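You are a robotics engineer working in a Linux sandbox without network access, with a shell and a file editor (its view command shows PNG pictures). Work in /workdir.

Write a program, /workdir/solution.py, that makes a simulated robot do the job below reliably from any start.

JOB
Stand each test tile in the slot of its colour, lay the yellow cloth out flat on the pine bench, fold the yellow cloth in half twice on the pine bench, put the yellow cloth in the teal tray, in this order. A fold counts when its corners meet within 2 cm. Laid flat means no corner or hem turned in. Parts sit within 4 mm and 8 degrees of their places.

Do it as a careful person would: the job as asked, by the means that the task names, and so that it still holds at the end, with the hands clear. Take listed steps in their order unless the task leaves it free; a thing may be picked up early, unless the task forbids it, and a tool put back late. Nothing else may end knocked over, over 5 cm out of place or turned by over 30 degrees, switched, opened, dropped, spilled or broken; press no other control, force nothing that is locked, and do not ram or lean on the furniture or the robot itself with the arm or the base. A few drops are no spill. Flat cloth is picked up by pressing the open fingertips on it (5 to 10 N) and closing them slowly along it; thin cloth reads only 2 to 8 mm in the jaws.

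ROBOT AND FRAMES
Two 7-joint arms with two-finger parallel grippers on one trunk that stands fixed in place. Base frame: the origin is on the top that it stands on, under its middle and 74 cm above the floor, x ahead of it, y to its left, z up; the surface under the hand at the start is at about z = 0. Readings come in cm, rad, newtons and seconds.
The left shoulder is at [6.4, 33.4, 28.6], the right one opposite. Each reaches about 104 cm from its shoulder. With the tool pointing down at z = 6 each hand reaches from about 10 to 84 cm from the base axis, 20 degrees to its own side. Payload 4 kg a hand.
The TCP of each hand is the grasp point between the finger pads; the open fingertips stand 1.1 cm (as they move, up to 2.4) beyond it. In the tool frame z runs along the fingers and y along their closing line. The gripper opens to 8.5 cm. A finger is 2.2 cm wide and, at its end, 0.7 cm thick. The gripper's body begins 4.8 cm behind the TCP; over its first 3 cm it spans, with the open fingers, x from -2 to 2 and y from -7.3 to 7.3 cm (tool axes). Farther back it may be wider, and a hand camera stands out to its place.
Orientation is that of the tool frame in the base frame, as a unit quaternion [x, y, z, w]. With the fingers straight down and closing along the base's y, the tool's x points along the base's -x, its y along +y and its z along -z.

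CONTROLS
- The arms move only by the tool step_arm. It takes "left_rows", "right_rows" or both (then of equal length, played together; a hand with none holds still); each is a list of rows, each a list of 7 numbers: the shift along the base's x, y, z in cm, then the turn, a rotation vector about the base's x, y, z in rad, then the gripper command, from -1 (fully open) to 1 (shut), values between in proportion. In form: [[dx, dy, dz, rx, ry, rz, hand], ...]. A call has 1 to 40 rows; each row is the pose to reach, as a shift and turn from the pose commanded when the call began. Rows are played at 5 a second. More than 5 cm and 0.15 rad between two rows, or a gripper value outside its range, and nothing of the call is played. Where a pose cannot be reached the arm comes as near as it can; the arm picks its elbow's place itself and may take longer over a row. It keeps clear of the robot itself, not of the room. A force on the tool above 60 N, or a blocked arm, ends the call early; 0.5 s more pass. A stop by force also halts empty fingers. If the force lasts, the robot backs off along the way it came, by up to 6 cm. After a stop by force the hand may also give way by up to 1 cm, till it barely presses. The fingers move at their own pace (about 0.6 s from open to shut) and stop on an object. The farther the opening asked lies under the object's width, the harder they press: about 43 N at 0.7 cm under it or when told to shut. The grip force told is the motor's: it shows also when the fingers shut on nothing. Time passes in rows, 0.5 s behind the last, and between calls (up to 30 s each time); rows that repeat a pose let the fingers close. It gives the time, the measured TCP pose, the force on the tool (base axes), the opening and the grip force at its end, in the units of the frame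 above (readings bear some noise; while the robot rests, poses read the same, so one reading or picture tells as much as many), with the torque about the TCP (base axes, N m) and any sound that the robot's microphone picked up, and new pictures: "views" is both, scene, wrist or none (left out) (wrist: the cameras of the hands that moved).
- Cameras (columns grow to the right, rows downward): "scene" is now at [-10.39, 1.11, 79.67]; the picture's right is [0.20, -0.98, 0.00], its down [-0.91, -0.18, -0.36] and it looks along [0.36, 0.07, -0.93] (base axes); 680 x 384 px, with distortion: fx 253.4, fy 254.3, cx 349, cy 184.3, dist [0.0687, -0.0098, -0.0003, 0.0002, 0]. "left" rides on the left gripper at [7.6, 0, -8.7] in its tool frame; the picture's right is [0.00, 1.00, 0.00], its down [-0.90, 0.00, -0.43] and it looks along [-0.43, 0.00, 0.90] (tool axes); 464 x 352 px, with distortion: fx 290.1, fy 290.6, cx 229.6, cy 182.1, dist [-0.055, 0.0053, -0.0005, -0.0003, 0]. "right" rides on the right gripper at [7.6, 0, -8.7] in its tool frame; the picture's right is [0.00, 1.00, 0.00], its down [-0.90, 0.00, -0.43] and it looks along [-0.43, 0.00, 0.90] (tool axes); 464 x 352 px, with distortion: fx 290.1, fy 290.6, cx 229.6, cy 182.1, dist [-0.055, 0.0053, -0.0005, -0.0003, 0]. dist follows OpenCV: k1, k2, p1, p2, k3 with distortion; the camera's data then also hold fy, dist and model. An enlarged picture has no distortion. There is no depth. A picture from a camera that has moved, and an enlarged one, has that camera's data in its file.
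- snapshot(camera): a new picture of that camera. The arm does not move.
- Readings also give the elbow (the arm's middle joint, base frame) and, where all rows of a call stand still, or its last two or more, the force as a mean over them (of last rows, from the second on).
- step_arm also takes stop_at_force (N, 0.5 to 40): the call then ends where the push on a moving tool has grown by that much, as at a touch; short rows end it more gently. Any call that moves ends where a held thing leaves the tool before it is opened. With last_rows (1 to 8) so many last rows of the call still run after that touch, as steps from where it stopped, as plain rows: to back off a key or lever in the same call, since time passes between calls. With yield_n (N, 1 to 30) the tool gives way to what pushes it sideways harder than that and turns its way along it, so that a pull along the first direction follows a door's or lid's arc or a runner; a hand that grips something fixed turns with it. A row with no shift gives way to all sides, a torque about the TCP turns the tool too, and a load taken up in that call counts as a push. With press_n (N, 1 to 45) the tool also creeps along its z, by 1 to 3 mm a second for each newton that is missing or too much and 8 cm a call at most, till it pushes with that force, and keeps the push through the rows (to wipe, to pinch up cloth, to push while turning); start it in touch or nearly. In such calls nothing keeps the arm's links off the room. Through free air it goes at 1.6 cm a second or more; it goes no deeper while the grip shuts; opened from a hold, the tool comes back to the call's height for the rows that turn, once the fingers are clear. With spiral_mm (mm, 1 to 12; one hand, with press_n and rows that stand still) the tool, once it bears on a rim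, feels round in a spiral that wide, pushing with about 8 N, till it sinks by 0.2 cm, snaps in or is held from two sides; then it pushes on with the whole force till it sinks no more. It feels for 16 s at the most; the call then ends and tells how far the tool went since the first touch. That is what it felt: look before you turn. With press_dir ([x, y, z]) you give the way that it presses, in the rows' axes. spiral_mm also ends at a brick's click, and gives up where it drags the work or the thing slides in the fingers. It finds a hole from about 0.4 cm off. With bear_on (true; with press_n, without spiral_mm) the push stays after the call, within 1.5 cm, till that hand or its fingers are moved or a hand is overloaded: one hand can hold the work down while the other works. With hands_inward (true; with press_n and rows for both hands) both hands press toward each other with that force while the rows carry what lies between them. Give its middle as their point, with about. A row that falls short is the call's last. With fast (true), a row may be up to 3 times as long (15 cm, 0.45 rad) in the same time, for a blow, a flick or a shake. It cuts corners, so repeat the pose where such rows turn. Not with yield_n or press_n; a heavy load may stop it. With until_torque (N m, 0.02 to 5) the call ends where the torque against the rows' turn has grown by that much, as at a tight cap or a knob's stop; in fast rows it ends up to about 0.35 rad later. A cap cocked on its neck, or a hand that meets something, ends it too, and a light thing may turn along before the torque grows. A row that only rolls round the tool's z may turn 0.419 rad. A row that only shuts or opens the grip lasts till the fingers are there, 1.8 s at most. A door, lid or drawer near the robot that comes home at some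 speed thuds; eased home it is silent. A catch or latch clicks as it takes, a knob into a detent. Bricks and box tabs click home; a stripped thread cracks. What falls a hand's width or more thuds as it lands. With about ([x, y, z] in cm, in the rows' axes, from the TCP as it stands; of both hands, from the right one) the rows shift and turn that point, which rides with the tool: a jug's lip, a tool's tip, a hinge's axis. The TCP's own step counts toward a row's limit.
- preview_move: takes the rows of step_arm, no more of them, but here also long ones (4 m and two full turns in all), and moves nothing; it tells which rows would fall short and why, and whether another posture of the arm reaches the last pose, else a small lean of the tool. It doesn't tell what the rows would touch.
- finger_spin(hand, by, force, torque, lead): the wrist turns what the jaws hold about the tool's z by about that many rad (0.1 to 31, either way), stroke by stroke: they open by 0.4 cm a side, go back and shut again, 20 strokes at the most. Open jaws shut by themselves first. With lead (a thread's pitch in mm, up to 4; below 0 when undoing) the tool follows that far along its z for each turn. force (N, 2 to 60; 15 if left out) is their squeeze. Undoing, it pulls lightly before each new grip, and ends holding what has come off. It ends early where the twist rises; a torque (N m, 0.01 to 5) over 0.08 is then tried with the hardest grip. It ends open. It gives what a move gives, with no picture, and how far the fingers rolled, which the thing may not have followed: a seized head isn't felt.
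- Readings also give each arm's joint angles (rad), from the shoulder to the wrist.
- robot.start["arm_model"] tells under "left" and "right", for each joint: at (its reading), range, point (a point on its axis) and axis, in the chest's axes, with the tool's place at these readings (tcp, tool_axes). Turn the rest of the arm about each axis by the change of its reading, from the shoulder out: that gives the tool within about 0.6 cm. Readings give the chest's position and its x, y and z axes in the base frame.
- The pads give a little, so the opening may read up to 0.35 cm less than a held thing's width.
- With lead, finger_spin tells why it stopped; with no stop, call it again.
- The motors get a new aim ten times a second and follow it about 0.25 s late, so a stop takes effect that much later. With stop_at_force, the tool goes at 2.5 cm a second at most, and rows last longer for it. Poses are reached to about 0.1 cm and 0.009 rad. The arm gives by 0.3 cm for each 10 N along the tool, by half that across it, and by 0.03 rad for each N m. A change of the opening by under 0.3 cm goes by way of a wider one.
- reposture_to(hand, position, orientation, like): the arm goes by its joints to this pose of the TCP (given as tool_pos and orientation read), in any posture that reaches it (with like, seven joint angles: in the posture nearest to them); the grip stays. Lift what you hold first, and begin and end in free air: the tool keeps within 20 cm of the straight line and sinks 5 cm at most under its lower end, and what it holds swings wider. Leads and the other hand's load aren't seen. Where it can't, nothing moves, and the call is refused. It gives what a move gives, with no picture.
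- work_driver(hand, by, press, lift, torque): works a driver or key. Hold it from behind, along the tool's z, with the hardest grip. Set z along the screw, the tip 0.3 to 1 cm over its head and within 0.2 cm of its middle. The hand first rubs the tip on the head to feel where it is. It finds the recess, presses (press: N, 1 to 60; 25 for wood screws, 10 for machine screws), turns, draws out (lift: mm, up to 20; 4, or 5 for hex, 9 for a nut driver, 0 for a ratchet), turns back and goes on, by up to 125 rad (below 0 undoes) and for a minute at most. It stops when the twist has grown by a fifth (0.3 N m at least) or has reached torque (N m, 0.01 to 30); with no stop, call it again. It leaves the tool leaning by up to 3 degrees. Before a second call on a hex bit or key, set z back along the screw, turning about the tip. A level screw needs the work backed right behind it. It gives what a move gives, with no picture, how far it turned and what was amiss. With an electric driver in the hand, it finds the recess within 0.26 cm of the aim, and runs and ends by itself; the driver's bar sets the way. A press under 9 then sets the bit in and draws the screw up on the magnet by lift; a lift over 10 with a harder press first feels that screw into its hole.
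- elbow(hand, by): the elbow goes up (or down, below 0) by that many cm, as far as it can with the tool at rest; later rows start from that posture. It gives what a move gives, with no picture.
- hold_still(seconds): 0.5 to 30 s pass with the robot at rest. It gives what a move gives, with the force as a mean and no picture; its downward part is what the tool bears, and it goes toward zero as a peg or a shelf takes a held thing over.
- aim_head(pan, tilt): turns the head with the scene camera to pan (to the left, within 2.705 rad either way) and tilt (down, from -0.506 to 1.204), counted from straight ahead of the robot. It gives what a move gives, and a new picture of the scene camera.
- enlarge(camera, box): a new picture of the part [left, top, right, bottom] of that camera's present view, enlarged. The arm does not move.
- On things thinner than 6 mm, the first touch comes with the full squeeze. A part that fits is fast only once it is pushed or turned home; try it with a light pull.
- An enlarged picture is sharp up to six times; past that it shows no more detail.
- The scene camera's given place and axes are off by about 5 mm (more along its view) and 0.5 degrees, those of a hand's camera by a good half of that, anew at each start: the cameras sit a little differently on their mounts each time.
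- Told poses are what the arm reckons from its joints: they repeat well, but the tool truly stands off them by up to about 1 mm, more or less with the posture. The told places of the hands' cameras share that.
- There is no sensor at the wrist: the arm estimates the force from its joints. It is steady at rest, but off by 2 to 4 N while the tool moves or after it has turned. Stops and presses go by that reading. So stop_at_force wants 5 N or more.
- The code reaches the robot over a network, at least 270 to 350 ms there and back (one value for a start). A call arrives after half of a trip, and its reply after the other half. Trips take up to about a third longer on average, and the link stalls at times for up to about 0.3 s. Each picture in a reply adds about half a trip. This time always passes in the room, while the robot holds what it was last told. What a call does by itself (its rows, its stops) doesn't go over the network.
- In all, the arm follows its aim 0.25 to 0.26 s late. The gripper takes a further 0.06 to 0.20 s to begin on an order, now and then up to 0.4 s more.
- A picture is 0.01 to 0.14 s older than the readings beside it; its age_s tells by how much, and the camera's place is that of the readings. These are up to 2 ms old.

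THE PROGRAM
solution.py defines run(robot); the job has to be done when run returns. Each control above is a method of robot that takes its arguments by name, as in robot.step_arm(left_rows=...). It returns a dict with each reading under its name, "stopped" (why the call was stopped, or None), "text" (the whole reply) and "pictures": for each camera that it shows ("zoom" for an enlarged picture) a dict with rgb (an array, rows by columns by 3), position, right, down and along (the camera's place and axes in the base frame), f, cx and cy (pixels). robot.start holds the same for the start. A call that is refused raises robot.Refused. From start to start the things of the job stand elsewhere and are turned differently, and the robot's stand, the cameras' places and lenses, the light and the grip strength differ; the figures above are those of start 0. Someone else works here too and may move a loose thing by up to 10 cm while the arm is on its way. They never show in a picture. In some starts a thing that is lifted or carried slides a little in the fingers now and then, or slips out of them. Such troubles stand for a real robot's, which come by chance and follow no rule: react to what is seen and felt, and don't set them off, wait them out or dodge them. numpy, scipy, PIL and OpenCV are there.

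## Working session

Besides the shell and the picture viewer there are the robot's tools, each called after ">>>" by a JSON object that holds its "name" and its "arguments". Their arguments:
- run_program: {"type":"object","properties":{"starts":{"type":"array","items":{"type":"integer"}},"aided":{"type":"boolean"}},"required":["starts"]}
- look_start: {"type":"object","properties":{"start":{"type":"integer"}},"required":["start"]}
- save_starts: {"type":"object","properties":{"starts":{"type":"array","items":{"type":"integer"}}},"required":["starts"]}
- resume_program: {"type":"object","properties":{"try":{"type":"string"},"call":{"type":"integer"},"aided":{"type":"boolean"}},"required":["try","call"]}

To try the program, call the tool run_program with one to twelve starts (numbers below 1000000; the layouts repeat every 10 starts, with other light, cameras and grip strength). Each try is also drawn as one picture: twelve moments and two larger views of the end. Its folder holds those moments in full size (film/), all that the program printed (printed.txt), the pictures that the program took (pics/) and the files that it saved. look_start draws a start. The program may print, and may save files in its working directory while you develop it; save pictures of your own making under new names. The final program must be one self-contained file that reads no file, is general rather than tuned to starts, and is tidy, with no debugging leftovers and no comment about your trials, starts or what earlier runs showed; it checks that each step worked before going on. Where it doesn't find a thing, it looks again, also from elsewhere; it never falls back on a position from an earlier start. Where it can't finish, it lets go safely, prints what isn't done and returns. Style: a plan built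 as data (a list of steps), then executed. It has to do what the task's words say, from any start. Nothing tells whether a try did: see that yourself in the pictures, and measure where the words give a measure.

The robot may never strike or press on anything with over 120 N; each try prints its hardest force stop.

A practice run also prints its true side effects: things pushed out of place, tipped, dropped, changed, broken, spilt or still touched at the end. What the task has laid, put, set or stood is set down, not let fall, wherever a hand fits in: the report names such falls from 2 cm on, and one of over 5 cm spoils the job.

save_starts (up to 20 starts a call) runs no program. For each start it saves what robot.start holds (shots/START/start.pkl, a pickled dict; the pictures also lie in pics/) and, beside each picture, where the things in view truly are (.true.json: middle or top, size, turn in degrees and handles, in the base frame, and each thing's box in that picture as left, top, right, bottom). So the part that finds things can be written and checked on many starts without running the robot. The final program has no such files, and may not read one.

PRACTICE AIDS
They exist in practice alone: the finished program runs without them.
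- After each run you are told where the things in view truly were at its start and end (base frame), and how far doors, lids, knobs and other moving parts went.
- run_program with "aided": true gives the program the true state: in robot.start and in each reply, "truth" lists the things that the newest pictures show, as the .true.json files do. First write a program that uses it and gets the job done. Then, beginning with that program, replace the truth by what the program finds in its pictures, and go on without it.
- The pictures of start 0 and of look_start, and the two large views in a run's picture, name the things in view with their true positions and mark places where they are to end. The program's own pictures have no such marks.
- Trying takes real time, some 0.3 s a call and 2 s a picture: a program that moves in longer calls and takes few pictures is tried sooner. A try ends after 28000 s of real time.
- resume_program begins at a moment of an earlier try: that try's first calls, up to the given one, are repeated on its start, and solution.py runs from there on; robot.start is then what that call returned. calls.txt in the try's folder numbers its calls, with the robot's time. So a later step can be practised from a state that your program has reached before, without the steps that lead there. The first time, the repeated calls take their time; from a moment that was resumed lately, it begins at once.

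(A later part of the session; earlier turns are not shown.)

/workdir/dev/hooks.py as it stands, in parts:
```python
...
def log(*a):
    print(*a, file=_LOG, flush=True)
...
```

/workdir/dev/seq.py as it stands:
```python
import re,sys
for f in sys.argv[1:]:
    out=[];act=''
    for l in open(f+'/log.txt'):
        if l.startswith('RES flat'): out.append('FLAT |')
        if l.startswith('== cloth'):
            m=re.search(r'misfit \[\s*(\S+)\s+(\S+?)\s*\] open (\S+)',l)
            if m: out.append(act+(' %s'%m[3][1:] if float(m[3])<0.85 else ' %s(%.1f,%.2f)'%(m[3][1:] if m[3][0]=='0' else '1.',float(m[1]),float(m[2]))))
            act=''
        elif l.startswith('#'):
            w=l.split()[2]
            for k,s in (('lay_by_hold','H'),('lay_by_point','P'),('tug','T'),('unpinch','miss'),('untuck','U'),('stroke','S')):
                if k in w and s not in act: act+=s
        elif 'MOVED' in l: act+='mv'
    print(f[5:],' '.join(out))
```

>>> {"name": "run_program", "arguments": {"starts": [48,49,50,51,52,53,54,55,56,57,58,59], "aided": true}}

```text
start 48: the program ran to its end; ended at 420 s after 124 calls; force stops 0; side effects: none; picture: runs/040_start48/film.png
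truly, at the start (base frame, cm): curing rest middle [38.5, -77.0, 2.3], turned 88.0 degrees; green test tile middle [35.3, -90.0, 3.9], turned 88.0 degrees; red test tile middle [46.5, -90.3, 3.9], turned 88.0 degrees; cream test tile middle [29.7, -89.8, 3.9], turned 88.0 degrees; blue test tile middle [40.9, -90.1, 3.9], turned 88.0 degrees; yellow cloth middle [23.9, -29.1, 1.7], its own corners [[25.1, -27.3, 1.4], [36.5, -29.5, 0.9], [19.9, -35.1, 0.1], [12.4, -24.5, 0.1]], 28% lying open; pine bench top [17.0, -39.2, 0.0], turned -90.0 degrees; linen tray top [45.9, -34.2, 0.4], turned 93.0 degrees; curing leaflet middle [3.4, -68.5, 13.3], turned 105.0 degrees; blue work shorts middle [40.1, 1.9, 3.4], its own corners (two of the hem, then the upper outer ends) [[44.7, 0.9, 0.1], [43.8, 13.8, 0.1], [33.4, 13.7, 0.6], [30.8, -1.1, 0.2]], the middle of its top edge [38.1, 9.5, 0.1], 18% lying open; curing board middle [38.3, -83.0, 0.5], turned 88.0 degrees
truly, at the end (base frame, cm): curing rest middle [38.5, -77.0, 2.3], turned 88.0 degrees; yellow cloth middle [38.5, -33.5, 0.2], its own corners [[49.3, -46.3, 0.1], [28.1, -45.2, 2.1], [24.0, -21.0, 0.1], [51.4, -19.9, 0.4]], 90% lying open; pine bench top [17.0, -39.2, 0.0], turned -90.0 degrees; linen tray top [45.9, -58.5, 0.4], turned 90.0 degrees; teal tray middle [45.9, -58.5, 1.3], turned 90.0 degrees; blue work shorts middle [40.1, 1.9, 3.4], its own corners (two of the hem, then the upper outer ends) [[44.7, 0.9, 0.1], [43.8, 13.8, 0.1], [33.4, 13.7, 0.6], [30.8, -1.1, 0.2]], the middle of its top edge [38.1, 9.5, 0.1], 18% lying open; curing leaflet middle [3.4, -68.5, 13.3], turned 105.0 degrees; folded blue shorts middle [33.9, 44.5, 2.4], turned 91.0 degrees; folded blue shorts middle [34.7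, 44.8, 0.8], turned 89.0 degrees; curing board middle [38.3, -83.0, 0.5], turned 88.0 degrees
Could not lay the cloth out flat: time cap.
Not done: lay the cloth out flat; fold; trials.

start 49: the program ran to its end; ended at 518 s after 157 calls; force stops 0; side effects: none; picture: runs/040_start49/film.png
truly, at the start (base frame, cm): curing rest middle [38.6, -63.2, 2.3], turned 84.0 degrees; green test tile middle [34.3, -75.8, 3.9], turned 84.0 degrees; red test tile middle [45.5, -77.1, 3.9], turned 84.0 degrees; cream test tile middle [28.8, -75.2, 3.9], turned 84.0 degrees; blue test tile middle [39.9, -76.4, 3.9], turned 84.0 degrees; yellow cloth middle [23.9, -14.1, 1.7], its own corners [[25.1, -12.3, 1.4], [36.3, -14.5, 0.9], [19.9, -20.1, 0.1], [12.4, -9.5, 0.1]], 28% lying open; pine bench top [17.0, -24.2, 0.0], turned -90.0 degrees; linen tray top [46.8, -18.6, 0.4], turned 92.0 degrees; curing leaflet middle [1.5, -63.5, 13.3], turned 71.0 degrees; teal tray middle [46.8, -18.6, 1.3], turned 92.0 degrees; blue work shorts middle [40.1, 16.9, 3.4], its own corners (two of the hem, then the upper outer ends) [[44.7, 15.9, 0.1], [43.8, 28.8, 0.1], [33.4, 28.7, 0.6], [30.8, 13.9, 0.2]], the middle of its top edge [38.1, 24.5, 0.1], 18% lying open; curing board middle [37.9, -69.2, 0.5], turned 84.0 degrees
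truly, at the end (base frame, cm): curing rest middle [38.6, -63.2, 2.3], turned 84.0 degrees; yellow cloth middle [41.1, -11.3, 0.4], its own corners [[42.8, -24.9, 0.1], [28.7, -4.7, 0.2], [29.1, -3.9, 0.1], [46.6, -24.5, 0.1]], 47% lying open; pine bench top [17.0, -24.2, 0.0], turned -90.0 degrees; linen tray top [46.8, -43.5, 0.4], turned 90.0 degrees; blue work shorts middle [40.3, 17.0, 3.3], its own corners (two of the hem, then the upper outer ends) [[44.7, 15.9, 0.1], [43.8, 28.8, 0.1], [33.4, 28.7, 0.6], [30.8, 13.9, 0.2]], the middle of its top edge [38.1, 24.5, 0.1], 18% lying open; teal tray middle [46.8, -43.5, 1.3], turned 90.0 degrees
The job is done.

start 50: the program ran to its end; ended at 410 s after 133 calls; force stops 0; side effects: none; picture: runs/040_start50/film.png
truly, at the start (base frame, cm): curing rest middle [38.8, -63.7, 2.3], turned 99.0 degrees; green test tile middle [38.0, -77.0, 3.9], turned 99.0 degrees; red test tile middle [49.1, -75.3, 3.9], turned 99.0 degrees; cream test tile middle [32.5, -77.9, 3.9], turned 99.0 degrees; blue test tile middle [43.6, -76.2, 3.9], turned 99.0 degrees; yellow cloth middle [23.9, -14.1, 1.7], its own corners [[25.1, -12.3, 1.4], [36.3, -14.5, 0.9], [19.9, -20.1, 0.1], [12.4, -9.5, 0.1]], 28% lying open; pine bench top [17.0, -24.2, 0.0], turned -90.0 degrees; linen tray top [46.9, -17.4, 0.4], turned 89.0 degrees; curing leaflet middle [3.8, -61.2, 13.3], turned 95.0 degrees; teal tray middle [46.9, -17.4, 1.3], turned 89.0 degrees; blue work shorts middle [40.1, 16.9, 3.4], its own corners (two of the hem, then the upper outer ends) [[44.7, 15.9, 0.1], [43.8, 28.8, 0.1], [33.4, 28.7, 0.6], [30.8, 13.9, 0.2]], the middle of its top edge [38.1, 24.5, 0.1], 18% lying open; curing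 board middle [39.7, -69.7, 0.5], turned 99.0 degrees
truly, at the end (base frame, cm): curing rest middle [38.8, -63.7, 2.3], turned 99.0 degrees; red test tile middle [49.1, -75.3, 3.9], turned 99.0 degrees; yellow cloth middle [30.8, -13.8, 0.1], its own corners [[44.2, -27.1, 0.1], [17.1, -27.0, 0.1], [17.5, -0.1, 0.1], [43.7, 0.2, 0.1]], 98% lying open; pine bench top [17.0, -24.2, 0.0], turned -90.0 degrees; blue work shorts middle [40.3, 17.0, 3.3], its own corners (two of the hem, then the upper outer ends) [[44.7, 15.9, 0.1], [43.8, 28.8, 0.1], [33.4, 28.7, 0.6], [30.8, 13.9, 0.2]], the middle of its top edge [38.1, 24.5, 0.1], 18% lying open; curing leaflet middle [3.8, -61.2, 13.3], turned 95.0 degrees; teal tray middle [46.9, -43.5, 1.3], turned 90.0 degrees; curing board middle [39.7, -69.7, 0.5], turned 99.0 degrees
Could not fold: the cloth does not lie square.
Could not lay the cloth out flat: time cap.
Not done: lay the cloth out flat; fold; trials.

start 51: the program ran to its end; ended at 411 s after 129 calls; force stops 0; side effects: none; picture: runs/040_start51/film.png
truly, at the start (base frame, cm): curing rest middle [37.5, -77.3, 2.3], turned 85.0 degrees; red test tile middle [44.7, -91.0, 3.9], turned 85.0 degrees; cream test tile middle [27.9, -89.4, 3.9], turned 85.0 degrees; blue test tile middle [39.1, -90.5, 3.9], turned 85.0 degrees; yellow cloth middle [23.9, -29.1, 1.7], its own corners [[25.1, -27.3, 1.4], [36.3, -29.5, 0.9], [19.9, -35.1, 0.1], [12.4, -24.5, 0.1]], 28% lying open; pine bench top [17.0, -39.2, 0.0], turned -90.0 degrees; linen tray top [46.8, -30.9, 0.4], turned 93.0 degrees; blue work shorts middle [40.1, 1.9, 3.4], its own corners (two of the hem, then the upper outer ends) [[44.7, 0.9, 0.1], [43.8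, 13.8, 0.1], [33.4, 13.7, 0.6], [30.8, -1.1, 0.2]], the middle of its top edge [38.1, 9.5, 0.1], 18% lying open; curing leaflet middle [9.1, -81.9, 13.3], turned 91.0 degrees; teal tray middle [46.8, -30.9, 1.3], turned 93.0 degrees
truly, at the end (base frame, cm): curing rest middle [37.5, -77.3, 2.3], turned 85.0 degrees; green test tile middle [33.5, -90.0, 3.9], turned 85.0 degrees; red test tile middle [44.7, -91.0, 3.9], turned 85.0 degrees; cream test tile middle [27.9, -89.4, 3.9], turned 85.0 degrees; blue test tile middle [39.1, -90.5, 3.9], turned 85.0 degrees; yellow cloth middle [40.5, -26.8, 0.2], its own corners [[46.8, -40.1, 0.8], [46.6, -37.9, 0.1], [25.9, -22.7, 0.3], [25.7, -22.7, 0.5]], 52% lying open; pine bench top [17.0, -39.2, 0.0], turned -90.0 degrees; linen tray top [46.9, -57.9, 0.4], turned 90.0 degrees; blue work shorts middle [40.3, 2.0, 3.3], its own corners (two of the hem, then the upper outer ends) [[44.7, 0.9, 0.1], [43.8, 13.8, 0.1], [33.4, 13.7, 0.6], [30.8, -1.1, 0.2]], the middle of its top edge [38.1, 9.5, 0.1], 18% lying open; teal tray middle [46.9, -57.9, 1.3], turned 90.0 degrees
Could not fold: time cap.
Not done: fold; trials.

start 52: the program ran to its end; ended at 523 s after 158 calls; force stops 0; side effects: none; picture: runs/040_start52/film.png
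truly, at the start (base frame, cm): curing rest middle [41.4, -61.9, 2.3], turned 82.0 degrees; green test tile middle [36.8, -74.4, 3.9], turned 82.0 degrees; red test tile middle [47.9, -76.0, 3.9], turned 82.0 degrees; cream test tile middle [31.2, -73.6, 3.9], turned 82.0 degrees; blue test tile middle [42.3, -75.2, 3.9], turned 82.0 degrees; yellow cloth middle [23.9, -14.1, 1.7], its own corners [[25.1, -12.3, 1.4], [36.4, -14.5, 0.9], [19.9, -20.1, 0.1], [12.4, -9.5, 0.1]], 28% lying open; pine bench top [17.0, -24.2, 0.0], turned -90.0 degrees; linen tray top [45.5, -18.0, 0.4], turned 90.0 degrees; curing leaflet middle [10.6, -63.7, 13.3], turned 100.0 degrees; teal tray middle [45.5, -18.0, 1.3], turned 90.0 degrees; curing board middle [40.5, -67.9, 0.5], turned 82.0 degrees; blue work shorts middle [40.1, 16.9, 3.4], its own corners (two of the hem, then the upper outer ends) [[44.7, 15.9, 0.1], [43.8, 28.8, 0.1], [33.4, 28.7, 0.6], [30.8, 13.9, 0.2]], the middle of its top edge [38.1, 24.5, 0.1], 18% lying open
truly, at the end (base frame, cm): curing rest middle [41.4, -61.9, 2.3], turned 82.0 degrees; yellow cloth middle [39.9, -12.5, 0.4], its own corners [[45.0, -23.7, 1.6], [47.0, -24.7, 1.1], [25.6, -8.2, 0.1], [26.7, -11.0, 0.1]], 48% lying open; pine bench top [17.0, -24.2, 0.0], turned -90.0 degrees; linen tray top [45.4, -42.1, 0.4], turned 90.0 degrees; blue work shorts middle [40.4, 17.1, 3.3], its own corners (two of the hem, then the upper outer ends) [[44.7, 15.9, 0.1], [43.8, 28.9, 0.1], [33.4, 28.7, 0.6], [30.8, 13.9, 0.2]], the middle of its top edge [38.1, 24.5, 0.1], 18% lying open; teal tray middle [45.4, -42.1, 1.3], turned 90.0 degrees
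The job is done.

start 53: the program ran to its end; ended at 514 s after 150 calls; force stops 0; side effects: none; picture: runs/040_start53/film.png
truly, at the start (base frame, cm): curing rest middle [42.1, -60.9, 2.3], turned 88.0 degrees; green test tile middle [38.8, -73.8, 3.9], turned 88.0 degrees; red test tile middle [50.0, -74.2, 3.9], turned 88.0 degrees; cream test tile middle [33.2, -73.6, 3.9], turned 88.0 degrees; blue test tile middle [44.4, -74.0, 3.9], turned 88.0 degrees; yellow cloth middle [23.9, -14.1, 1.7], its own corners [[25.1, -12.3, 1.4], [36.3, -14.5, 0.9], [19.9, -20.1, 0.1], [12.4, -9.5, 0.1]], 28% lying open; pine bench top [17.0, -24.2, 0.0], turned -90.0 degrees; linen tray top [47.2, -14.5, 0.4], turned 89.0 degrees; curing leaflet middle [8.7, -62.9, 13.3], turned 109.0 degrees; teal tray middle [47.2, -14.5, 1.3], turned 89.0 degrees; blue work shorts middle [40.1, 16.9, 3.4], its own corners (two of the hem, then the upper outer ends) [[44.7, 15.9, 0.1], [43.8, 28.8, 0.1], [33.4, 28.7, 0.6], [30.8, 13.9, 0.2]], the middle of its top edge [38.1, 24.5, 0.1], 18% lying open; curing board middle [41.9, -66.9, 0.5], turned 88.0 degrees
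truly, at the end (base frame, cm): curing rest middle [42.1, -60.9, 2.3], turned 88.0 degrees; yellow cloth middle [39.6, -11.4, 0.4], its own corners [[28.8, -13.0, 0.1], [25.6, -7.1, 0.1], [46.9, -24.3, 0.1], [47.1, -20.6, 0.2]], 47% lying open; pine bench top [17.0, -24.2, 0.0], turned -90.0 degrees; linen tray top [47.3, -42.6, 0.4], turned 90.0 degrees; teal tray middle [47.3, -42.6, 1.3], turned 90.0 degrees; blue work shorts middle [40.4, 17.0, 3.3], its own corners (two of the hem, then the upper outer ends) [[44.7, 15.9, 0.1], [43.8, 28.9, 0.1], [33.4, 28.7, 0.6], [30.8, 13.9, 0.2]], the middle of its top edge [38.1, 24.5, 0.1], 18% lying open; curing board middle [41.9, -66.9, 0.5], turned 88.0 degrees
The job is done.

start 54: the program ran to its end; ended at 530 s after 136 calls; force stops 0; side effects: none; picture: runs/040_start54/film.png
truly, at the start (base frame, cm): curing rest middle [37.9, -75.7, 2.3], turned 92.0 degrees; green test tile middle [35.6, -88.8, 3.9], turned 92.0 degrees; red test tile middle [46.8, -88.4, 3.9], turned 92.0 degrees; blue test tile middle [41.2, -88.6, 3.9], turned 92.0 degrees; yellow cloth middle [23.9, -29.1, 1.7], its own corners [[25.1, -27.3, 1.4], [36.3, -29.6, 1.0], [19.9, -35.1, 0.1], [12.4, -24.5, 0.1]], 28% lying open; pine bench top [17.0, -39.2, 0.0], turned -90.0 degrees; linen tray top [45.7, -32.9, 0.4], turned 88.0 degrees; curing leaflet middle [5.8, -74.9, 13.3], turned 104.0 degrees; blue work shorts middle [40.1, 1.9, 3.4], its own corners (two of the hem, then the upper outer ends) [[44.7, 0.9, 0.1], [43.8, 13.8, 0.1], [33.4, 13.7, 0.6], [30.8, -1.1, 0.2]], the middle of its top edge [38.1, 9.5, 0.1], 18% lying open; teal tray middle [45.7, -32.9, 1.3], turned 88.0 degrees
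truly, at the end (base frame, cm): curing rest middle [37.9, -75.7, 2.3], turned 92.0 degrees; cream test tile middle [30.0, -89.1, 3.9], turned 92.0 degrees; yellow cloth middle [38.8, -27.4, 0.3], its own corners [[26.1, -21.5, 0.4], [42.3, -41.2, 1.0], [41.6, -41.7, 0.2], [25.8, -19.9, 0.6]], 50% lying open; pine bench top [17.0, -39.2, 0.0], turned -90.0 degrees; linen tray top [45.6, -57.0, 0.4], turned 90.0 degrees; blue work shorts middle [40.4, 2.1, 3.3], its own corners (two of the hem, then the upper outer ends) [[44.7, 0.9, 0.1], [43.8, 13.9, 0.1], [33.3, 13.7, 0.6], [30.8, -1.1, 0.2]], the middle of its top edge [38.1, 9.5, 0.1], 18% lying open; teal tray middle [45.6, -57.0, 1.3], turned 90.0 degrees; curing board middle [38.2, -81.7, 0.5], turned 92.0 degrees
The job is done.

start 55: the program ran to its end; ended at 550 s after 145 calls; force stops 0; side effects: none; picture: runs/040_start55/film.png
truly, at the start (base frame, cm): curing rest middle [42.7, -63.4, 2.3], turned 60.0 degrees; green test tile middle [33.7, -73.3, 3.9], turned 60.0 degrees; red test tile middle [43.4, -78.9, 3.9], turned 60.0 degrees; cream test tile middle [28.9, -70.4, 3.9], turned 60.0 degrees; blue test tile middle [38.6, -76.1, 3.9], turned 60.0 degrees; yellow cloth middle [23.9, -14.1, 1.7], its own corners [[25.1, -12.3, 1.4], [36.4, -14.5, 0.9], [19.9, -20.1, 0.1], [12.4, -9.5, 0.1]], 28% lying open; pine bench top [17.0, -24.2, 0.0], turned -90.0 degrees; linen tray top [45.5, -18.0, 0.4], turned 90.0 degrees; curing leaflet middle [9.7, -67.9, 13.3], turned 94.0 degrees; teal tray middle [45.5, -18.0, 1.3], turned 90.0 degrees; blue work shorts middle [40.1, 16.9, 3.4], its own corners (two of the hem, then the upper outer ends) [[44.7, 15.9, 0.1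], [43.8, 28.8, 0.1], [33.4, 28.7, 0.6], [30.8, 13.9, 0.2]], the middle of its top edge [38.1, 24.5, 0.1], 18% lying open; curing board middle [39.7, -68.6, 0.5], turned 60.0 degrees
truly, at the end (base frame, cm): curing rest middle [42.7, -63.4, 2.3], turned 60.0 degrees; yellow cloth middle [40.1, -10.9, 0.3], its own corners [[26.8, -6.6, 0.1], [44.5, -24.0, 1.2], [45.9, -24.8, 0.4], [26.7, -5.5, 0.1]], 48% lying open; pine bench top [17.0, -24.2, 0.0], turned -90.0 degrees; linen tray top [45.1, -41.4, 0.4], turned 87.0 degrees; blue work shorts middle [40.5, 17.2, 3.2], its own corners (two of the hem, then the upper outer ends) [[44.7, 15.9, 0.1], [43.7, 29.1, 0.1], [33.3, 28.7, 0.6], [30.8, 13.9, 0.2]], the middle of its top edge [38.1, 24.5, 0.1], 18% lying open; teal tray middle [45.1, -41.4, 1.3], turned 87.0 degrees
The job is done.

start 56: the program ran to its end; ended at 516 s after 145 calls; force stops 0; side effects: none; picture: runs/040_start56/film.png
truly, at the start (base frame, cm): curing rest middle [41.9, -60.8, 2.3], turned 88.0 degrees; green test tile middle [38.6, -73.7, 3.9], turned 88.0 degrees; red test tile middle [49.8, -74.1, 3.9], turned 88.0 degrees; cream test tile middle [33.0, -73.5, 3.9], turned 88.0 degrees; blue test tile middle [44.2, -73.9, 3.9], turned 88.0 degrees; yellow cloth middle [23.9, -14.1, 1.7], its own corners [[25.1, -12.3, 1.4], [36.4, -14.5, 0.9], [19.9, -20.1, 0.1], [12.4, -9.5, 0.1]], 28% lying open; pine bench top [17.0, -24.2, 0.0], turned -90.0 degrees; linen tray top [45.5, -18.0, 0.4], turned 90.0 degrees; curing leaflet middle [13.5, -63.6, 13.3], turned 87.0 degrees; teal tray middle [45.5, -18.0, 1.3], turned 90.0 degrees; blue work shorts middle [40.1, 16.9, 3.4], its own corners (two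 of the hem, then the upper outer ends) [[44.7, 15.9, 0.1], [43.8, 28.8, 0.1], [33.4, 28.7, 0.6], [30.8, 13.9, 0.2]], the middle of its top edge [38.1, 24.5, 0.1], 18% lying open; curing board middle [41.7, -66.8, 0.5], turned 88.0 degrees
truly, at the end (base frame, cm): curing rest middle [41.9, -60.8, 2.3], turned 88.0 degrees; yellow cloth middle [38.3, -13.2, 0.3], its own corners [[42.3, -26.7, 0.1], [44.4, -27.0, 0.4], [24.2, -8.3, 0.5], [26.0, -9.9, 0.2]], 50% lying open; pine bench top [17.0, -24.2, 0.0], turned -90.0 degrees; linen tray top [45.5, -42.1, 0.4], turned 90.0 degrees; blue work shorts middle [40.4, 17.1, 3.3], its own corners (two of the hem, then the upper outer ends) [[44.7, 15.9, 0.1], [43.8, 28.9, 0.1], [33.4, 28.7, 0.6], [30.8, 13.9, 0.2]], the middle of its top edge [38.1, 24.5, 0.1], 18% lying open; teal tray middle [45.5, -42.1, 1.3], turned 90.0 degrees; curing board middle [41.7, -66.8, 0.5], turned 88.0 degrees
The job is done.

start 57: the program ran to its end; ended at 418 s after 140 calls; force stops 0; side effects: none; picture: runs/040_start57/film.png
truly, at the start (base frame, cm): curing rest middle [39.8, -63.8, 2.3], turned 96.0 degrees; green test tile middle [38.4, -77.0, 3.9], turned 96.0 degrees; red test tile middle [49.5, -75.8, 3.9], turned 96.0 degrees; cream test tile middle [32.8, -77.5, 3.9], turned 96.0 degrees; blue test tile middle [43.9, -76.4, 3.9], turned 96.0 degrees; yellow cloth middle [23.9, -14.1, 1.7], its own corners [[25.1, -12.3, 1.4], [36.3, -14.5, 0.9], [19.9, -20.1, 0.1], [12.4, -9.5, 0.1]], 28% lying open; pine bench top [17.0, -24.2, 0.0], turned -90.0 degrees; linen tray top [46.8, -17.4, 0.4], turned 92.0 degrees; curing leaflet middle [7.5, -63.2, 13.3], turned 80.0 degrees; teal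 tray middle [46.8, -17.4, 1.3], turned 92.0 degrees; curing board middle [40.4, -69.7, 0.5], turned 96.0 degrees; blue work shorts middle [40.1, 16.9, 3.4], its own corners (two of the hem, then the upper outer ends) [[44.7, 15.9, 0.1], [43.8, 28.8, 0.1], [33.4, 28.7, 0.6], [30.8, 13.9, 0.2]], the middle of its top edge [38.1, 24.5, 0.1], 18% lying open
truly, at the end (base frame, cm): curing rest middle [39.8, -63.8, 2.3], turned 96.0 degrees; red test tile middle [49.5, -75.8, 3.9], turned 96.0 degrees; blue test tile middle [43.9, -76.4, 3.9], turned 96.0 degrees; yellow cloth middle [34.1, -15.7, 0.2], its own corners [[20.1, -28.1, 0.2], [22.4, -9.1, 0.1], [47.7, -2.2, 0.3], [46.3, -28.6, 2.1]], 89% lying open; pine bench top [17.0, -24.2, 0.0], turned -90.0 degrees; linen tray top [46.8, -43.4, 0.4], turned 90.0 degrees; blue work shorts middle [40.1, 16.9, 3.4], its own corners (two of the hem, then the upper outer ends) [[44.7, 15.9, 0.1], [43.8, 28.8, 0.1], [33.4, 28.7, 0.6], [30.8, 13.9, 0.2]], the middle of its top edge [38.1, 24.5, 0.1], 18% lying open; teal tray middle [46.8, -43.4, 1.3], turned 90.0 degrees; curing leaflet middle [7.5, -63.2, 13.3], turned 80.0 degrees; curing board middle [40.4, -69.7, 0.5], turned 96.0 degrees
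Could not lay the cloth out flat: time cap.
Not done: lay the cloth out flat; fold; trials.

start 58: the program ran to its end; ended at 508 s after 151 calls; force stops 0; side effects: none; picture: runs/040_start58/film.png
truly, at the start (base frame, cm): curing rest middle [38.5, -77.0, 2.3], turned 88.0 degrees; green test tile middle [35.3, -90.0, 3.9], turned 88.0 degrees; red test tile middle [46.5, -90.3, 3.9], turned 88.0 degrees; cream test tile middle [29.7, -89.8, 3.9], turned 88.0 degrees; blue test tile middle [40.9, -90.1, 3.9], turned 88.0 degrees; yellow cloth middle [23.9, -29.1, 1.7], its own corners [[25.1, -27.3, 1.4], [36.5, -29.5, 0.9], [19.9, -35.1, 0.1], [12.4, -24.5, 0.1]], 28% lying open; pine bench top [17.0, -39.2, 0.0], turned -90.0 degrees; linen tray top [45.9, -34.2, 0.4], turned 93.0 degrees; curing leaflet middle [3.4, -68.5, 13.3], turned 105.0 degrees; blue work shorts middle [40.1, 1.9, 3.4], its own corners (two of the hem, then the upper outer ends) [[44.7, 0.9, 0.1], [43.8, 13.8, 0.1], [33.4, 13.7, 0.6], [30.8, -1.1, 0.2]], the middle of its top edge [38.1, 9.5, 0.1], 18% lying open; curing board middle [38.3, -83.0, 0.5], turned 88.0 degrees
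truly, at the end (base frame, cm): curing rest middle [38.5, -77.0, 2.3], turned 88.0 degrees; green test tile middle [35.3, -90.0, 3.9], turned 88.0 degrees; cream test tile middle [29.7, -89.8, 3.9], turned 88.0 degrees; yellow cloth middle [39.7, -29.4, 0.5], its own corners [[44.8, -41.1, 0.5], [47.7, -41.4, 0.1], [26.2, -27.4, 0.1], [27.0, -28.2, 0.2]], 45% lying open; pine bench top [17.0, -39.2, 0.0], turned -90.0 degrees; linen tray top [45.6, -58.6, 0.4], turned 90.0 degrees; teal tray middle [45.6, -58.6, 1.3], turned 90.0 degrees; blue work shorts middle [40.3, 2.0, 3.3], its own corners (two of the hem, then the upper outer ends) [[44.7, 0.9, 0.1], [43.8, 13.9, 0.1], [33.3, 13.7, 0.6], [30.8, -1.1, 0.2]], the middle of its top edge [38.1, 9.5, 0.1], 18% lying open; curing board middle [38.3, -83.0, 0.5], turned 88.0 degrees; curing leaflet middle [3.4, -68.5, 13.3], turned 105.0 degrees
The job is done.

start 59: the program ran to its end; ended at 521 s after 143 calls; force stops 0; side effects: none; picture: runs/040_start59/film.png
truly, at the start (base frame, cm): curing rest middle [38.6, -63.2, 2.3], turned 84.0 degrees; green test tile middle [34.4, -75.8, 3.9], turned 84.0 degrees; red test tile middle [45.5, -77.1, 3.9], turned 84.0 degrees; cream test tile middle [28.8, -75.2, 3.9], turned 84.0 degrees; blue test tile middle [39.9, -76.4, 3.9], turned 84.0 degrees; yellow cloth middle [23.9, -14.1, 1.7], its own corners [[25.1, -12.3, 1.4], [36.3, -14.5, 0.9], [19.9, -20.1, 0.1], [12.4, -9.5, 0.1]], 28% lying open; pine bench top [17.0, -24.2, 0.0], turned -90.0 degrees; linen tray top [46.8, -18.6, 0.4], turned 92.0 degrees; curing leaflet middle [1.6, -63.5, 13.3], turned 71.0 degrees; blue work shorts middle [40.1, 16.9, 3.4], its own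 corners (two of the hem, then the upper outer ends) [[44.7, 15.9, 0.1], [43.8, 28.8, 0.1], [33.4, 28.7, 0.6], [30.8, 13.9, 0.2]], the middle of its top edge [38.1, 24.5, 0.1], 18% lying open; teal tray middle [46.8, -18.6, 1.3], turned 92.0 degrees
truly, at the end (base frame, cm): curing rest middle [38.6, -63.2, 2.3], turned 84.0 degrees; yellow cloth middle [40.0, -13.0, 0.4], its own corners [[26.4, -11.7, 0.1], [45.0, -26.0, 0.1], [44.2, -26.0, 0.1], [27.9, -6.7, 0.1]], 48% lying open; pine bench top [17.0, -24.2, 0.0], turned -90.0 degrees; linen tray top [46.8, -43.2, 0.4], turned 90.0 degrees; blue work shorts middle [40.3, 17.0, 3.3], its own corners (two of the hem, then the upper outer ends) [[44.7, 15.9, 0.1], [43.8, 28.9, 0.1], [33.4, 28.7, 0.6], [30.8, 13.9, 0.2]], the middle of its top edge [38.1, 24.5, 0.1], 18% lying open; teal tray middle [46.8, -43.2, 1.3], turned 90.0 degrees
The job is done.
```

```bash
cd /workdir; cat > dev/t21.py <<'E'
import json,glob,sys,numpy as np
T=[]
for f in sorted(glob.glob('runs/%s_*/log.txt'%sys.argv[1])):
    for l in open(f):
        if l.startswith('TRIAL'): T.append(dict(json.loads(l[6:]),s=f[14:16]))
        if l.startswith('UNDO'): T[-1]['undo']=eval(l.split(None,2)[2])
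print(len(T))
for key in ('inset','force','gap','n','s'):
    for v in sorted({t[key] for t in T}):
        S=[t for t in T if t[key]==v]; print(key,v,len(S),'held %.2f'%np.mean([t['R']>.255 for t in S]),'zero %.2f'%np.mean([t['R']<.1 for t in S]),'L %.2f'%np.mean([t['L']>.255 for t in S]),'gather',np.mean([t['gather'] for t in S],0).round(1))
for t in sorted(T,key=lambda t:(t['inset'],t['force'],t['gap'],t['n'])): print(t['s'],t['n'],t['row'],t['inset'],t['force'],t['gap'],'R%.2f L%.2f'%(t['R'],t['L']),t['gather'],t['length'],t['side'],t['along'],t.get('undo'))
E
python3 dev/t21.py 040
```

```text
52
inset 0.7 13 held 0.38 zero 0.00 L 0.31 gather [1.6 2.8]
inset 1.5 14 held 0.21 zero 0.00 L 0.14 gather [1.3 2.7]
inset 2.3 10 held 0.40 zero 0.00 L 0.30 gather [2.5 3.6]
inset 3.4 15 held 0.20 zero 0.00 L 0.13 gather [1.2 3.1]
force 9 27 held 0.26 zero 0.00 L 0.22 gather [1.7 3.3]
force 17 25 held 0.32 zero 0.00 L 0.20 gather [1.5 2.8]
gap 3.9 24 held 0.17 zero 0.00 L 0.25 gather [0.9 2.7]
gap 4.5 28 held 0.39 zero 0.00 L 0.18 gather [2.2 3.3]
n 0 8 held 0.12 zero 0.00 L 0.25 gather [2.  4.1]
n 1 8 held 0.25 zero 0.00 L 0.00 gather [1.7 3.5]
n 2 8 held 0.25 zero 0.00 L 0.38 gather [2.2 3.7]
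n 3 8 held 0.50 zero 0.00 L 0.38 gather [1.5 2.2]
n 4 7 held 0.29 zero 0.00 L 0.14 gather [0.9 2.4]
n 5 5 held 0.40 zero 0.00 L 0.20 gather [1.4 2.6]
n 6 4 held 0.00 zero 0.00 L 0.25 gather [1.  2.3]
n 7 2 held 1.00 zero 0.00 L 0.00 gather [2.2 3.6]
n 8 1 held 0.00 zero 0.00 L 0.00 gather [0.8 1.6]
n 9 1 held 0.00 zero 0.00 L 0.00 gather [0.9 2.3]
s 49 7 held 0.14 zero 0.00 L 0.00 gather [1.5 3. ]
s 52 5 held 0.00 zero 0.00 L 0.20 gather [1.  2.6]
s 53 4 held 0.00 zero 0.00 L 0.00 gather [0.7 4. ]
s 54 8 held 0.25 zero 0.00 L 0.38 gather [1.6 2.6]
s 55 7 held 0.14 zero 0.00 L 0.29 gather [1.2 2.8]
s 56 10 held 0.60 zero 0.00 L 0.10 gather [2.1 3. ]
s 58 6 held 0.50 zero 0.00 L 0.33 gather [2.2 3.5]
s 59 5 held 0.40 zero 0.00 L 0.40 gather [1.8 3.2]
59 3 4 0.7 9 3.9 R0.27 L0.27 [3.7, 3.2] [26.9, 25.0] 2.54 0.2 [2.5, 1.3]
49 6 -3 0.7 9 3.9 R0.21 L0.15 [0.5, 2.3] [26.5, 24.6] 1.6 -0.2 [-0.4, -0.1]
54 2 -2 0.7 9 4.5 R0.20 L0.00 [1.1, 3.9] [27.1, 26.9] 0.04 -0.71 [0.3, 1.3]
59 2 -2 0.7 9 4.5 R0.21 L0.27 [1.6, 3.9] [26.9, 26.1] 2.38 -0.85 [-0.1, 1.1]
49 4 -4 0.7 9 4.5 R0.33 L0.21 [4.0, 3.9] [27.4, 24.4] 1.28 -0.54 [0.9, 0.8]
58 5 3 0.7 9 4.5 R0.36 L0.24 [3.0, 3.8] [26.3, 22.3] 0.69 2.78 [0.8, 0.4]
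55 6 -3 0.7 9 4.5 R0.21 L0.21 [0.5, 2.0] [27.5, 24.8] 0.95 -1.24 [0.3, -0.1]
56 6 -3 0.7 9 4.5 R0.21 L0.21 [0.8, 2.2] [24.3, 24.1] 0.0 -0.14 [-0.1, -0.1]
52 1 2 0.7 17 3.9 R0.20 L0.20 [0.9, 3.1] [27.0, 26.4] 0.35 -0.55 [-0.1, 1.2]
54 3 4 0.7 17 3.9 R3.87 L3.87 [0.0, 0.0] [26.8, 25.5] 0.41 0.28 [0.3, 0.3]
55 3 4 0.7 17 3.9 R0.21 L0.36 [-0.2, 1.3] [26.6, 24.2] 0.22 1.62 [-0.6, -0.8]
55 2 -2 0.7 17 4.5 R0.21 L0.25 [2.3, 3.9] [27.2, 25.5] 0.03 -0.13 [0.6, 1.3]
54 7 1 0.7 17 4.5 R1.32 L0.24 [2.8, 2.7] [26.0, 24.3] 0.17 0.05 [-0.8, -1.2]
58 1 2 1.5 9 3.9 R0.16 L0.24 [0.9, 4.6] [27.2, 26.5] -0.04 -0.04 [-0.2, 4.0]
49 2 -2 1.5 9 3.9 R0.21 L0.15 [0.8, 2.3] [27.5, 25.3] 0.46 -0.78 [-0.3, 0.2]
56 9 0 1.5 9 3.9 R0.21 L0.00 [0.9, 2.3] [27.3, 23.3] 0.56 1.41 [-0.2, -0.1]
55 0 0 1.5 9 4.5 R0.21 L0.25 [1.8, 3.9] [27.4, 26.9] 0.23 0.81 [-0.1, 1.7]
52 2 -2 1.5 9 4.5 R0.20 L0.29 [1.5, 2.2] [27.1, 25.2] 0.48 -1.71 [0.1, 0.1]
49 5 3 1.5 9 4.5 R0.21 L0.21 [0.3, 1.8] [26.4, 23.7] 1.31 2.63 [-0.2, -0.8]
56 5 3 1.5 9 4.5 R0.27 L0.00 [3.3, 3.8] [25.3, 25.2] 0.07 -0.21 [1.0, 1.1]
58 0 0 1.5 17 3.9 R0.20 L0.32 [0.9, 3.5] [26.9, 26.8] -0.23 -0.9 [-0.3, 0.3]
49 1 2 1.5 17 3.9 R0.21 L0.21 [2.5, 3.6] [27.9, 25.6] 0.03 1.15 [0.3, 0.4]
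53 3 4 1.5 17 3.9 R0.17 L0.00 [0.0, 0.7] [26.5, 18.7] 0.59 2.19 [-0.2, -1.0]
54 4 -4 1.5 17 3.9 R0.20 L0.24 [0.6, 2.6] [26.5, 25.3] 0.34 -0.94 [-0.1, 0.6]
56 4 -4 1.5 17 3.9 R0.24 L0.00 [-0.3, 1.6] [24.4, 24.3] 0.15 -0.28 [-0.8, -1.0]
55 1 2 1.5 17 4.5 R1.16 L0.25 [3.3, 3.4] [27.5, 25.3] 0.42 1.81 [0.4, -0.2]
56 3 4 1.5 17 4.5 R0.27 L0.00 [2.3, 2.0] [25.1, 24.5] 0.08 0.07 [0.7, 0.3]
56 8 -1 2.3 9 3.9 R0.15 L0.00 [0.8, 1.6] [27.4, 24.4] 0.47 -1.27 [0.2, 1.1]
59 0 0 2.3 9 4.5 R0.24 L0.00 [0.9, 4.8] [25.4, 27.3] 1.43 -0.6 [-0.7, 2.6]
56 1 2 2.3 9 4.5 R0.27 L0.21 [3.8, 4.1] [26.9, 26.9] 0.02 0.22 [0.7, 1.0]
53 2 -2 2.3 9 4.5 R0.19 L0.17 [1.4, 4.6] [27.2, 22.6] -0.2 -2.26 [0.1, 3.9]
58 2 -2 2.3 9 4.5 R0.32 L0.36 [4.8, 4.8] [27.4, 22.5] 0.62 -1.59 [0.3, 0.1]
54 6 -3 2.3 9 4.5 R0.24 L0.35 [2.2, 2.7] [26.2, 24.8] -0.11 -1.28 [0.3, 0.6]
52 0 0 2.3 17 3.9 R0.16 L0.24 [1.7, 2.6] [26.9, 27.3] 0.2 -0.9 [-0.1, 1.0]
56 0 0 2.3 17 3.9 R0.27 L0.27 [3.5, 4.0] [26.9, 27.4] 0.08 0.08 [-0.0, 0.5]
54 1 2 2.3 17 4.5 R0.20 L0.24 [1.2, 2.8] [26.5, 26.1] 0.06 -0.3 [-0.5, -0.8]
56 2 -2 2.3 17 4.5 R0.27 L0.00 [4.3, 4.3] [26.3, 25.9] 0.06 -0.34 [1.3, 1.5]
53 0 0 3.4 9 3.9 R0.19 L0.00 [0.7, 6.2] [27.5, 26.8] -0.16 0.88 [-0.2, 3.7]
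59 1 2 3.4 9 3.9 R0.21 L0.21 [0.3, 1.7] [26.3, 24.7] 2.58 0.95 [-0.8, -1.3]
52 4 -4 3.4 9 3.9 R0.20 L0.24 [0.2, 2.2] [26.9, 22.5] 0.49 -1.9 [-0.1, 0.3]
52 3 4 3.4 9 4.5 R0.20 L0.20 [0.8, 3.1] [27.0, 25.1] 0.39 0.01 [0.2, 2.7]
58 3 4 3.4 9 4.5 R0.28 L0.24 [4.3, 4.2] [27.0, 22.4] 0.37 3.06 [1.6, 1.4]
54 5 3 3.4 9 4.5 R0.20 L0.29 [-0.0, 2.0] [26.6, 24.7] 0.65 0.28 [0.4, -0.1]
53 1 2 3.4 17 3.9 R0.19 L0.07 [0.6, 4.4] [27.6, 23.1] 1.25 1.94 [0.0, 0.6]
49 3 4 3.4 17 3.9 R0.15 L0.24 [1.1, 3.4] [27.8, 25.1] 0.78 2.11 [0.2, 0.8]
55 4 -4 3.4 17 3.9 R0.21 L0.32 [0.2, 3.4] [27.2, 25.0] 0.2 -0.69 [0.0, 1.0]
58 4 -4 3.4 17 3.9 R0.20 L0.24 [-0.6, 0.2] [25.5, 21.1] 0.49 -1.53 [-0.8, -1.3]
56 7 1 3.4 17 3.9 R0.27 L0.24 [1.7, 4.4] [24.4, 24.3] 0.0 0.07 [-3.0, -0.1]
49 0 0 3.4 17 4.5 R0.15 L0.21 [1.6, 3.6] [27.5, 26.5] 0.04 0.42 [-0.3, 0.8]
54 0 0 3.4 17 4.5 R0.20 L0.24 [4.6, 4.2] [27.2, 26.6] 0.16 0.08 [0.7, 0.6]
59 4 -4 3.4 17 4.5 R0.27 L0.24 [2.4, 2.6] [24.3, 23.7] 2.02 -1.27 [-0.4, 0.2]
55 5 3 3.4 17 4.5 R0.21 L0.25 [0.2, 1.6] [27.2, 24.0] 0.78 1.55 [-0.3, -0.8]
```

```bash
cd /workdir; python3 dev/f4.py fold2 runs/036_start{13,23,18,14} | cut -c1-150; grep -h "pinch" runs/039_start*/log.txt | grep "take/pinch" | sed -E 's/\[\[.*//; s/\[[-0-9., ]*\]//g' | awk '{print $5,$8}' | grep "^g0" | sort | uniq -c | sort -k1 -n -r | head -20
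```

```text
## 036_start13 fold2 380.0 spread 2.4 BO BI span 9.9
   pinc 4.95/5.03 z0.4 F-0/4 [[13.9,-2.3,0.1],[14.6,-1.6,0.1],[-12.9,-1.3,0.1],[-13.3,-2.3,0.1]] 
   pinc 0.35/0.31 z0.2 F13/14 [[11.1,-3.1,0.1],[12.0,-2.9,0.1],[-11.2,-2.5,0.1],[-11.5,-3.2,0.1]] 
   pinc 0.31/0.27 z2.1 F-0/6 [[10.9,-3.4,0.1],[11.7,-3.2,0.1],[-11.7,-1.9,0.1],[-11.9,-2.6,0.1]] 
   carr 0.23/0.27 z14.8 F-2/4 [[0.3,-2.6,3.2],[-1.7,-2.4,2.3],[-1.6,-1.6,2.6],[-4.2,-3.4,4.1]] 
   carr 0.23/0.39 z1.1 F-0/3 [[-10.7,-2.4,0.1],[-12.4,-1.7,0.1],[-12.5,-1.6,0.1],[-12.1,-3.1,0.1]] 
   rele 4.52/4.49 z6.0 F-1/1 [[-13.6,-2.1,0.1],[-15.5,-1.3,0.1],[-15.8,-1.0,0.1],[-15.5,-2.5,0.1]] 
## 036_start13 fold2 684.6 spread 10.5 BO B span 9.6
   pinc 4.95/5.03 z0.3 F4/3 [[13.8,-2.5,0.3],[14.4,-1.7,0.2],[-13.0,-2.4,0.3],[-11.4,-2.0,1.9]] 
   pinc 0.62/0.27 z0.2 F13/13 [[11.6,-2.6,0.3],[12.3,-2.0,0.2],[-11.2,-2.6,0.2],[-9.0,-2.2,1.9]] 
   pinc 0.35/0.23 z2.0 F2/3 [[11.3,-2.6,0.3],[12.4,-2.0,0.3],[-11.1,-2.8,0.2],[-8.8,-2.4,1.8]] 
   carr 0.35/0.23 z14.8 F3/0 [[0.1,-2.2,3.1],[3.2,6.5,0.1],[2.2,4.3,0.1],[-3.7,-1.3,5.2]] 
   carr 0.47/0.23 z1.1 F6/0 [[-10.9,-2.3,0.3],[-12.3,7.3,0.1],[-14.3,4.0,0.1],[-10.5,-0.7,1.7]] 
   rele 4.49/4.52 z6.1 F2/1 [[-13.3,-2.4,0.3],[-14.8,7.9,0.1],[-18.5,4.1,0.1],[-13.0,-0.8,1.7]] 
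## 036_start23 fold2 257.9 spread 10.0 BO B span 9.8
   pinc 5.04/4.96 z0.3 F0/1 [[12.9,-2.9,0.4],[13.8,-2.4,0.3],[-13.5,-1.7,0.1],[-13.4,-2.1,0.1]] 
   pinc 0.28/0.39 z0.2 F12/10 [[10.9,-2.7,0.3],[11.8,-2.3,0.3],[-11.5,-1.6,0.1],[-11.1,-1.4,0.2]] 
   pinc 0.25/0.20 z2.0 F-2/0 [[10.9,-2.4,0.4],[11.9,-2.0,0.3],[-11.4,-1.1,0.1],[-11.1,-1.0,0.2]] 
   carr 0.25/0.20 z14.8 F-0/2 [[1.0,-2.3,3.5],[-1.1,1.8,0.3],[-4.0,4.9,0.1],[-3.3,0.1,3.8]] 
   carr 0.31/0.20 z1.0 F5/2 [[-10.7,-2.3,0.1],[-14.3,2.1,0.1],[-15.7,6.2,0.8],[-11.8,-0.2,0.4]] 
   rele 4.51/4.48 z5.9 F-0/0 [[-13.3,-2.1,0.1],[-17.0,2.3,0.1],[-18.6,6.4,0.7],[-14.6,0.2,0.3]] 
## 036_start23 fold2 724.4 spread 2.4 BO BI span 9.7
   pinc 4.96/5.01 z0.3 F2/-0 [[13.5,-2.9,0.1],[14.2,-2.2,0.1],[-13.3,-1.3,0.1],[-13.3,-2.1,0.1]] 
   pinc 0.48/0.53 z0.2 F11/11 [[10.6,-2.7,0.1],[12.6,-2.4,0.1],[-11.2,-2.8,0.1],[-10.6,-3.5,0.1]] 
   pinc 0.20/0.28 z2.0 F-0/-2 [[9.6,-3.3,0.1],[11.6,-3.1,0.1],[-11.2,-2.7,0.1],[-9.8,-3.9,0.1]] 
   carr 0.20/0.28 z14.8 F1/-0 [[0.3,-2.5,3.4],[0.2,-3.1,3.1],[-1.1,-2.8,4.2],[-2.2,-4.1,5.1]] 
   carr 0.20/0.28 z1.1 F3/3 [[-10.8,-3.0,0.2],[-11.4,-3.1,0.3],[-11.6,-2.3,0.3],[-9.6,-4.2,0.1]] 
   rele 4.48/4.48 z6.1 F0/0 [[-13.4,-2.9,0.2],[-13.9,-2.9,0.3],[-14.2,-2.2,0.3],[-12.4,-3.8,0.1]] 
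## 036_start18 fold2 261.5 spread 9.1 BO BI span 9.8
   pinc 4.99/5.04 z0.2 F1/-1 [[13.8,-2.7,0.2],[13.9,-1.6,0.1],[-13.5,-0.9,0.2],[-13.1,-2.0,0.2]] 
   pinc 0.19/0.45 z0.2 F11/11 [[11.7,-2.8,0.1],[12.0,-2.0,0.1],[-11.7,-2.2,0.2],[-11.2,-2.6,0.2]] 
   pinc 0.19/0.19 z1.9 F-0/-4 [[11.5,-2.4,0.8],[12.8,-1.3,0.1],[-12.4,-1.6,0.2],[-11.7,-2.0,0.2]] 
   carr 0.19/0.19 z14.9 F1/-2 [[0.8,-1.7,3.1],[1.4,3.9,0.1],[0.9,3.2,0.1],[-0.8,-2.0,3.7]] 
   carr 0.19/0.19 z1.0 F4/2 [[-8.6,-4.2,0.1],[-11.9,3.0,0.1],[-14.9,2.5,0.1],[-11.4,-2.2,0.1]] 
   rele 4.51/4.56 z6.0 F2/-1 [[-11.2,-4.2,0.1],[-14.6,2.9,0.1],[-17.7,2.2,0.1],[-14.1,-2.3,0.1]] 
## 036_start14 fold2 374.9 spread 12.6 BO B span 9.7
   pinc 4.99/4.99 z0.3 F0/-0 [[13.6,-2.5,0.3],[14.6,-0.4,0.1],[-12.7,-1.0,0.1],[-13.4,-2.2,0.1]] 
   pinc 0.82/0.55 z0.1 F10/10 [[11.7,-2.6,0.3],[13.4,-0.0,0.1],[-11.9,-0.5,0.1],[-11.8,-2.3,0.1]] 
   pinc 0.23/0.20 z2.0 F-1/-1 [[11.2,-2.2,0.3],[12.9,0.6,0.1],[-11.5,0.4,0.1],[-11.6,-1.4,0.1]] 
   carr 0.23/0.20 z14.8 F0/0 [[0.9,-1.8,3.0],[0.5,10.2,0.1],[-1.4,6.2,1.0],[-1.6,-1.9,3.6]] 
   carr 0.23/0.20 z1.0 F5/0 [[-8.2,-2.5,0.1],[-8.3,9.6,0.1],[-12.6,8.0,0.1],[-11.8,-1.1,0.1]] 
   rele 4.49/4.49 z6.0 F1/-1 [[-10.7,-3.1,0.1],[-12.0,9.4,0.1],[-16.3,7.0,0.1],[-14.5,-2.0,0.1]] 
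## 036_start14 fold2 566.4 spread 8.6 BO BI span 9.8
   pinc 5.07/5.03 z0.3 F-0/-0 [[14.2,-2.3,0.1],[15.4,0.5,0.1],[-12.1,-1.1,0.1],[-13.2,-2.2,0.3]] 
   pinc 0.23/0.55 z0.1 F8/8 [[12.1,-1.9,0.1],[14.0,1.6,0.1],[-10.3,-1.1,0.1],[-11.4,-2.5,0.3]] 
   pinc 0.23/0.20 z1.9 F0/-2 [[12.0,-1.4,0.1],[13.8,2.2,0.1],[-10.7,-0.8,0.1],[-11.8,-2.3,0.3]] 
   carr 0.23/0.20 z14.9 F-2/1 [[1.3,-2.6,2.6],[0.4,3.8,0.1],[-1.1,3.6,0.8],[-1.1,-3.0,3.5]] 
   carr 0.23/0.20 z1.0 F-1/1 [[-10.0,-4.0,0.2],[-14.2,3.6,0.2],[-14.1,3.6,1.2],[-11.6,-3.5,0.9]] 
   rele 4.52/4.49 z6.0 F-1/-1 [[-12.8,-3.9,0.3],[-16.8,3.7,0.2],[-16.8,3.6,1.2],[-14.8,-3.3,0.1]] 
     14 g0.20 g0.20
     11 g0.19 g0.19
      9 g0.20 
      6 g0.21 g0.21
      5 g0.15 
      4 g0.32 g0.19
      4 g0.20 g0.24
      3 g0.29 g0.29
      3 g0.24 g0.24
      3 g0.24 g0.19
      3 g0.24 
      3 g0.20 g0.32
      3 g0.20 g0.17
      3 g0.19 g0.24
      3 g0.17 
      2 g0.52 
      2 g0.42 g0.19
      2 g0.36 g0.36
      2 g0.36 g0.29
      2 g0.32 g0.20
```

```bash
cd /workdir; python3 dev/seq.py runs/040_start* | cut -c1-420; ls runs/040_start56/pics | tail -5; ls runs/040_start56/film
```

```text
040_start48  .28 P .40  .40 H .60 H .64 H .43 H .85(0.9,0.28) T .90(3.0,0.29) T .89(3.1,0.23) S .90(2.6,0.24) T .92(2.6,0.25) U .91(2.3,0.46) T .91(2.5,0.44) S .91(3.0,0.25)
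040_start49  .28 P .35  .35 H .35 H .36 H .55 H .61 H .89(1.5,0.43) T .97(0.7,0.20)  .97(0.7,0.20)  .52  .52
040_start50  .28 P .40  .40 H .60 H .86(1.6,0.53) T .92(1.7,0.39) T .95(1.6,0.36) S .94(1.6,0.36) T .96(1.4,0.28) U .94(1.4,0.24) T .99(0.9,0.12)  .99(0.9,0.15)  .53  .53 miss .53 H .52 H .88(1.5,0.30)
040_start51  .28 P .37  .37 H .67 H .84 T .90(2.1,0.66) T .93(3.9,0.39) S .92(2.6,0.56) T .97(2.6,0.22) T .96(1.8,0.11) T .98(2.2,0.16) S .98(2.0,0.13) U .98(1.4,0.28) T .98(1.5,0.13) S .97(1.0,0.16)  .97(0.9,0.13)
040_start52  .28 P .26  .26 H .36 H .44 H .65 H .90(2.3,0.41) T .96(2.6,0.15) T .93(2.3,0.14) S .93(2.4,0.14) T .95(2.3,0.20) U .95(0.6,0.11) T .97(0.6,0.09)  .97(0.6,0.10)  .52  .52
040_start53  .28 P .36  .36 H .40 P .22 P .33 H .50 H .67 H .90(1.5,0.37) T .94(1.1,0.36) T .99(0.7,0.16)  .99(0.7,0.15)  .51  .51
040_start54  .28 P .33  .33 H .42 H .82 T .91(1.6,0.71) T .96(0.4,0.07)  .96(0.4,0.08)  .51  .51
040_start55  .28 P .40  .40 H .32 H .33 H .58 H .83 T .97(0.8,0.22)  .97(0.7,0.23)  .52  .52
040_start56  .28 P .35  .35 H .65 H .92(1.3,0.21) T .96(0.7,0.14)  .96(0.8,0.13)  .52  .52
040_start57  .28 P .23  .23 mv .23 P .44 P .41 H .48 P .43 P .50 H .52 H .80 T .84 T .90(1.2,0.37) S .89(1.3,0.35)
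040_start58  .28 P .31  .31 H .44 H .75 T .87(0.7,0.38) T .93(1.6,0.48) S .93(1.7,0.48) T .96(2.1,0.39) U .96(0.8,0.16) T .98(0.7,0.11)  .98(0.7,0.11)  .52  .52
040_start59  .28 P .33  .33 H .48 H .82 T .90(2.0,0.64) T .90(2.5,0.75) S .90(3.0,0.68) T .91(3.3,0.64) U .93(1.4,0.37) T .95(0.8,0.20) T .98(0.8,0.12)  .98(0.8,0.11)  .50  .50
089_right.png
090_left.json
090_left.png
090_right.json
090_right.png
00_0s.png
01_33s.png
02_55s.png
03_83s.png
04_108s.png
05_130s.png
06_166s.png
07_199s.png
08_259s.png
09_349s.png
10_422s.png
11_516s.png
```

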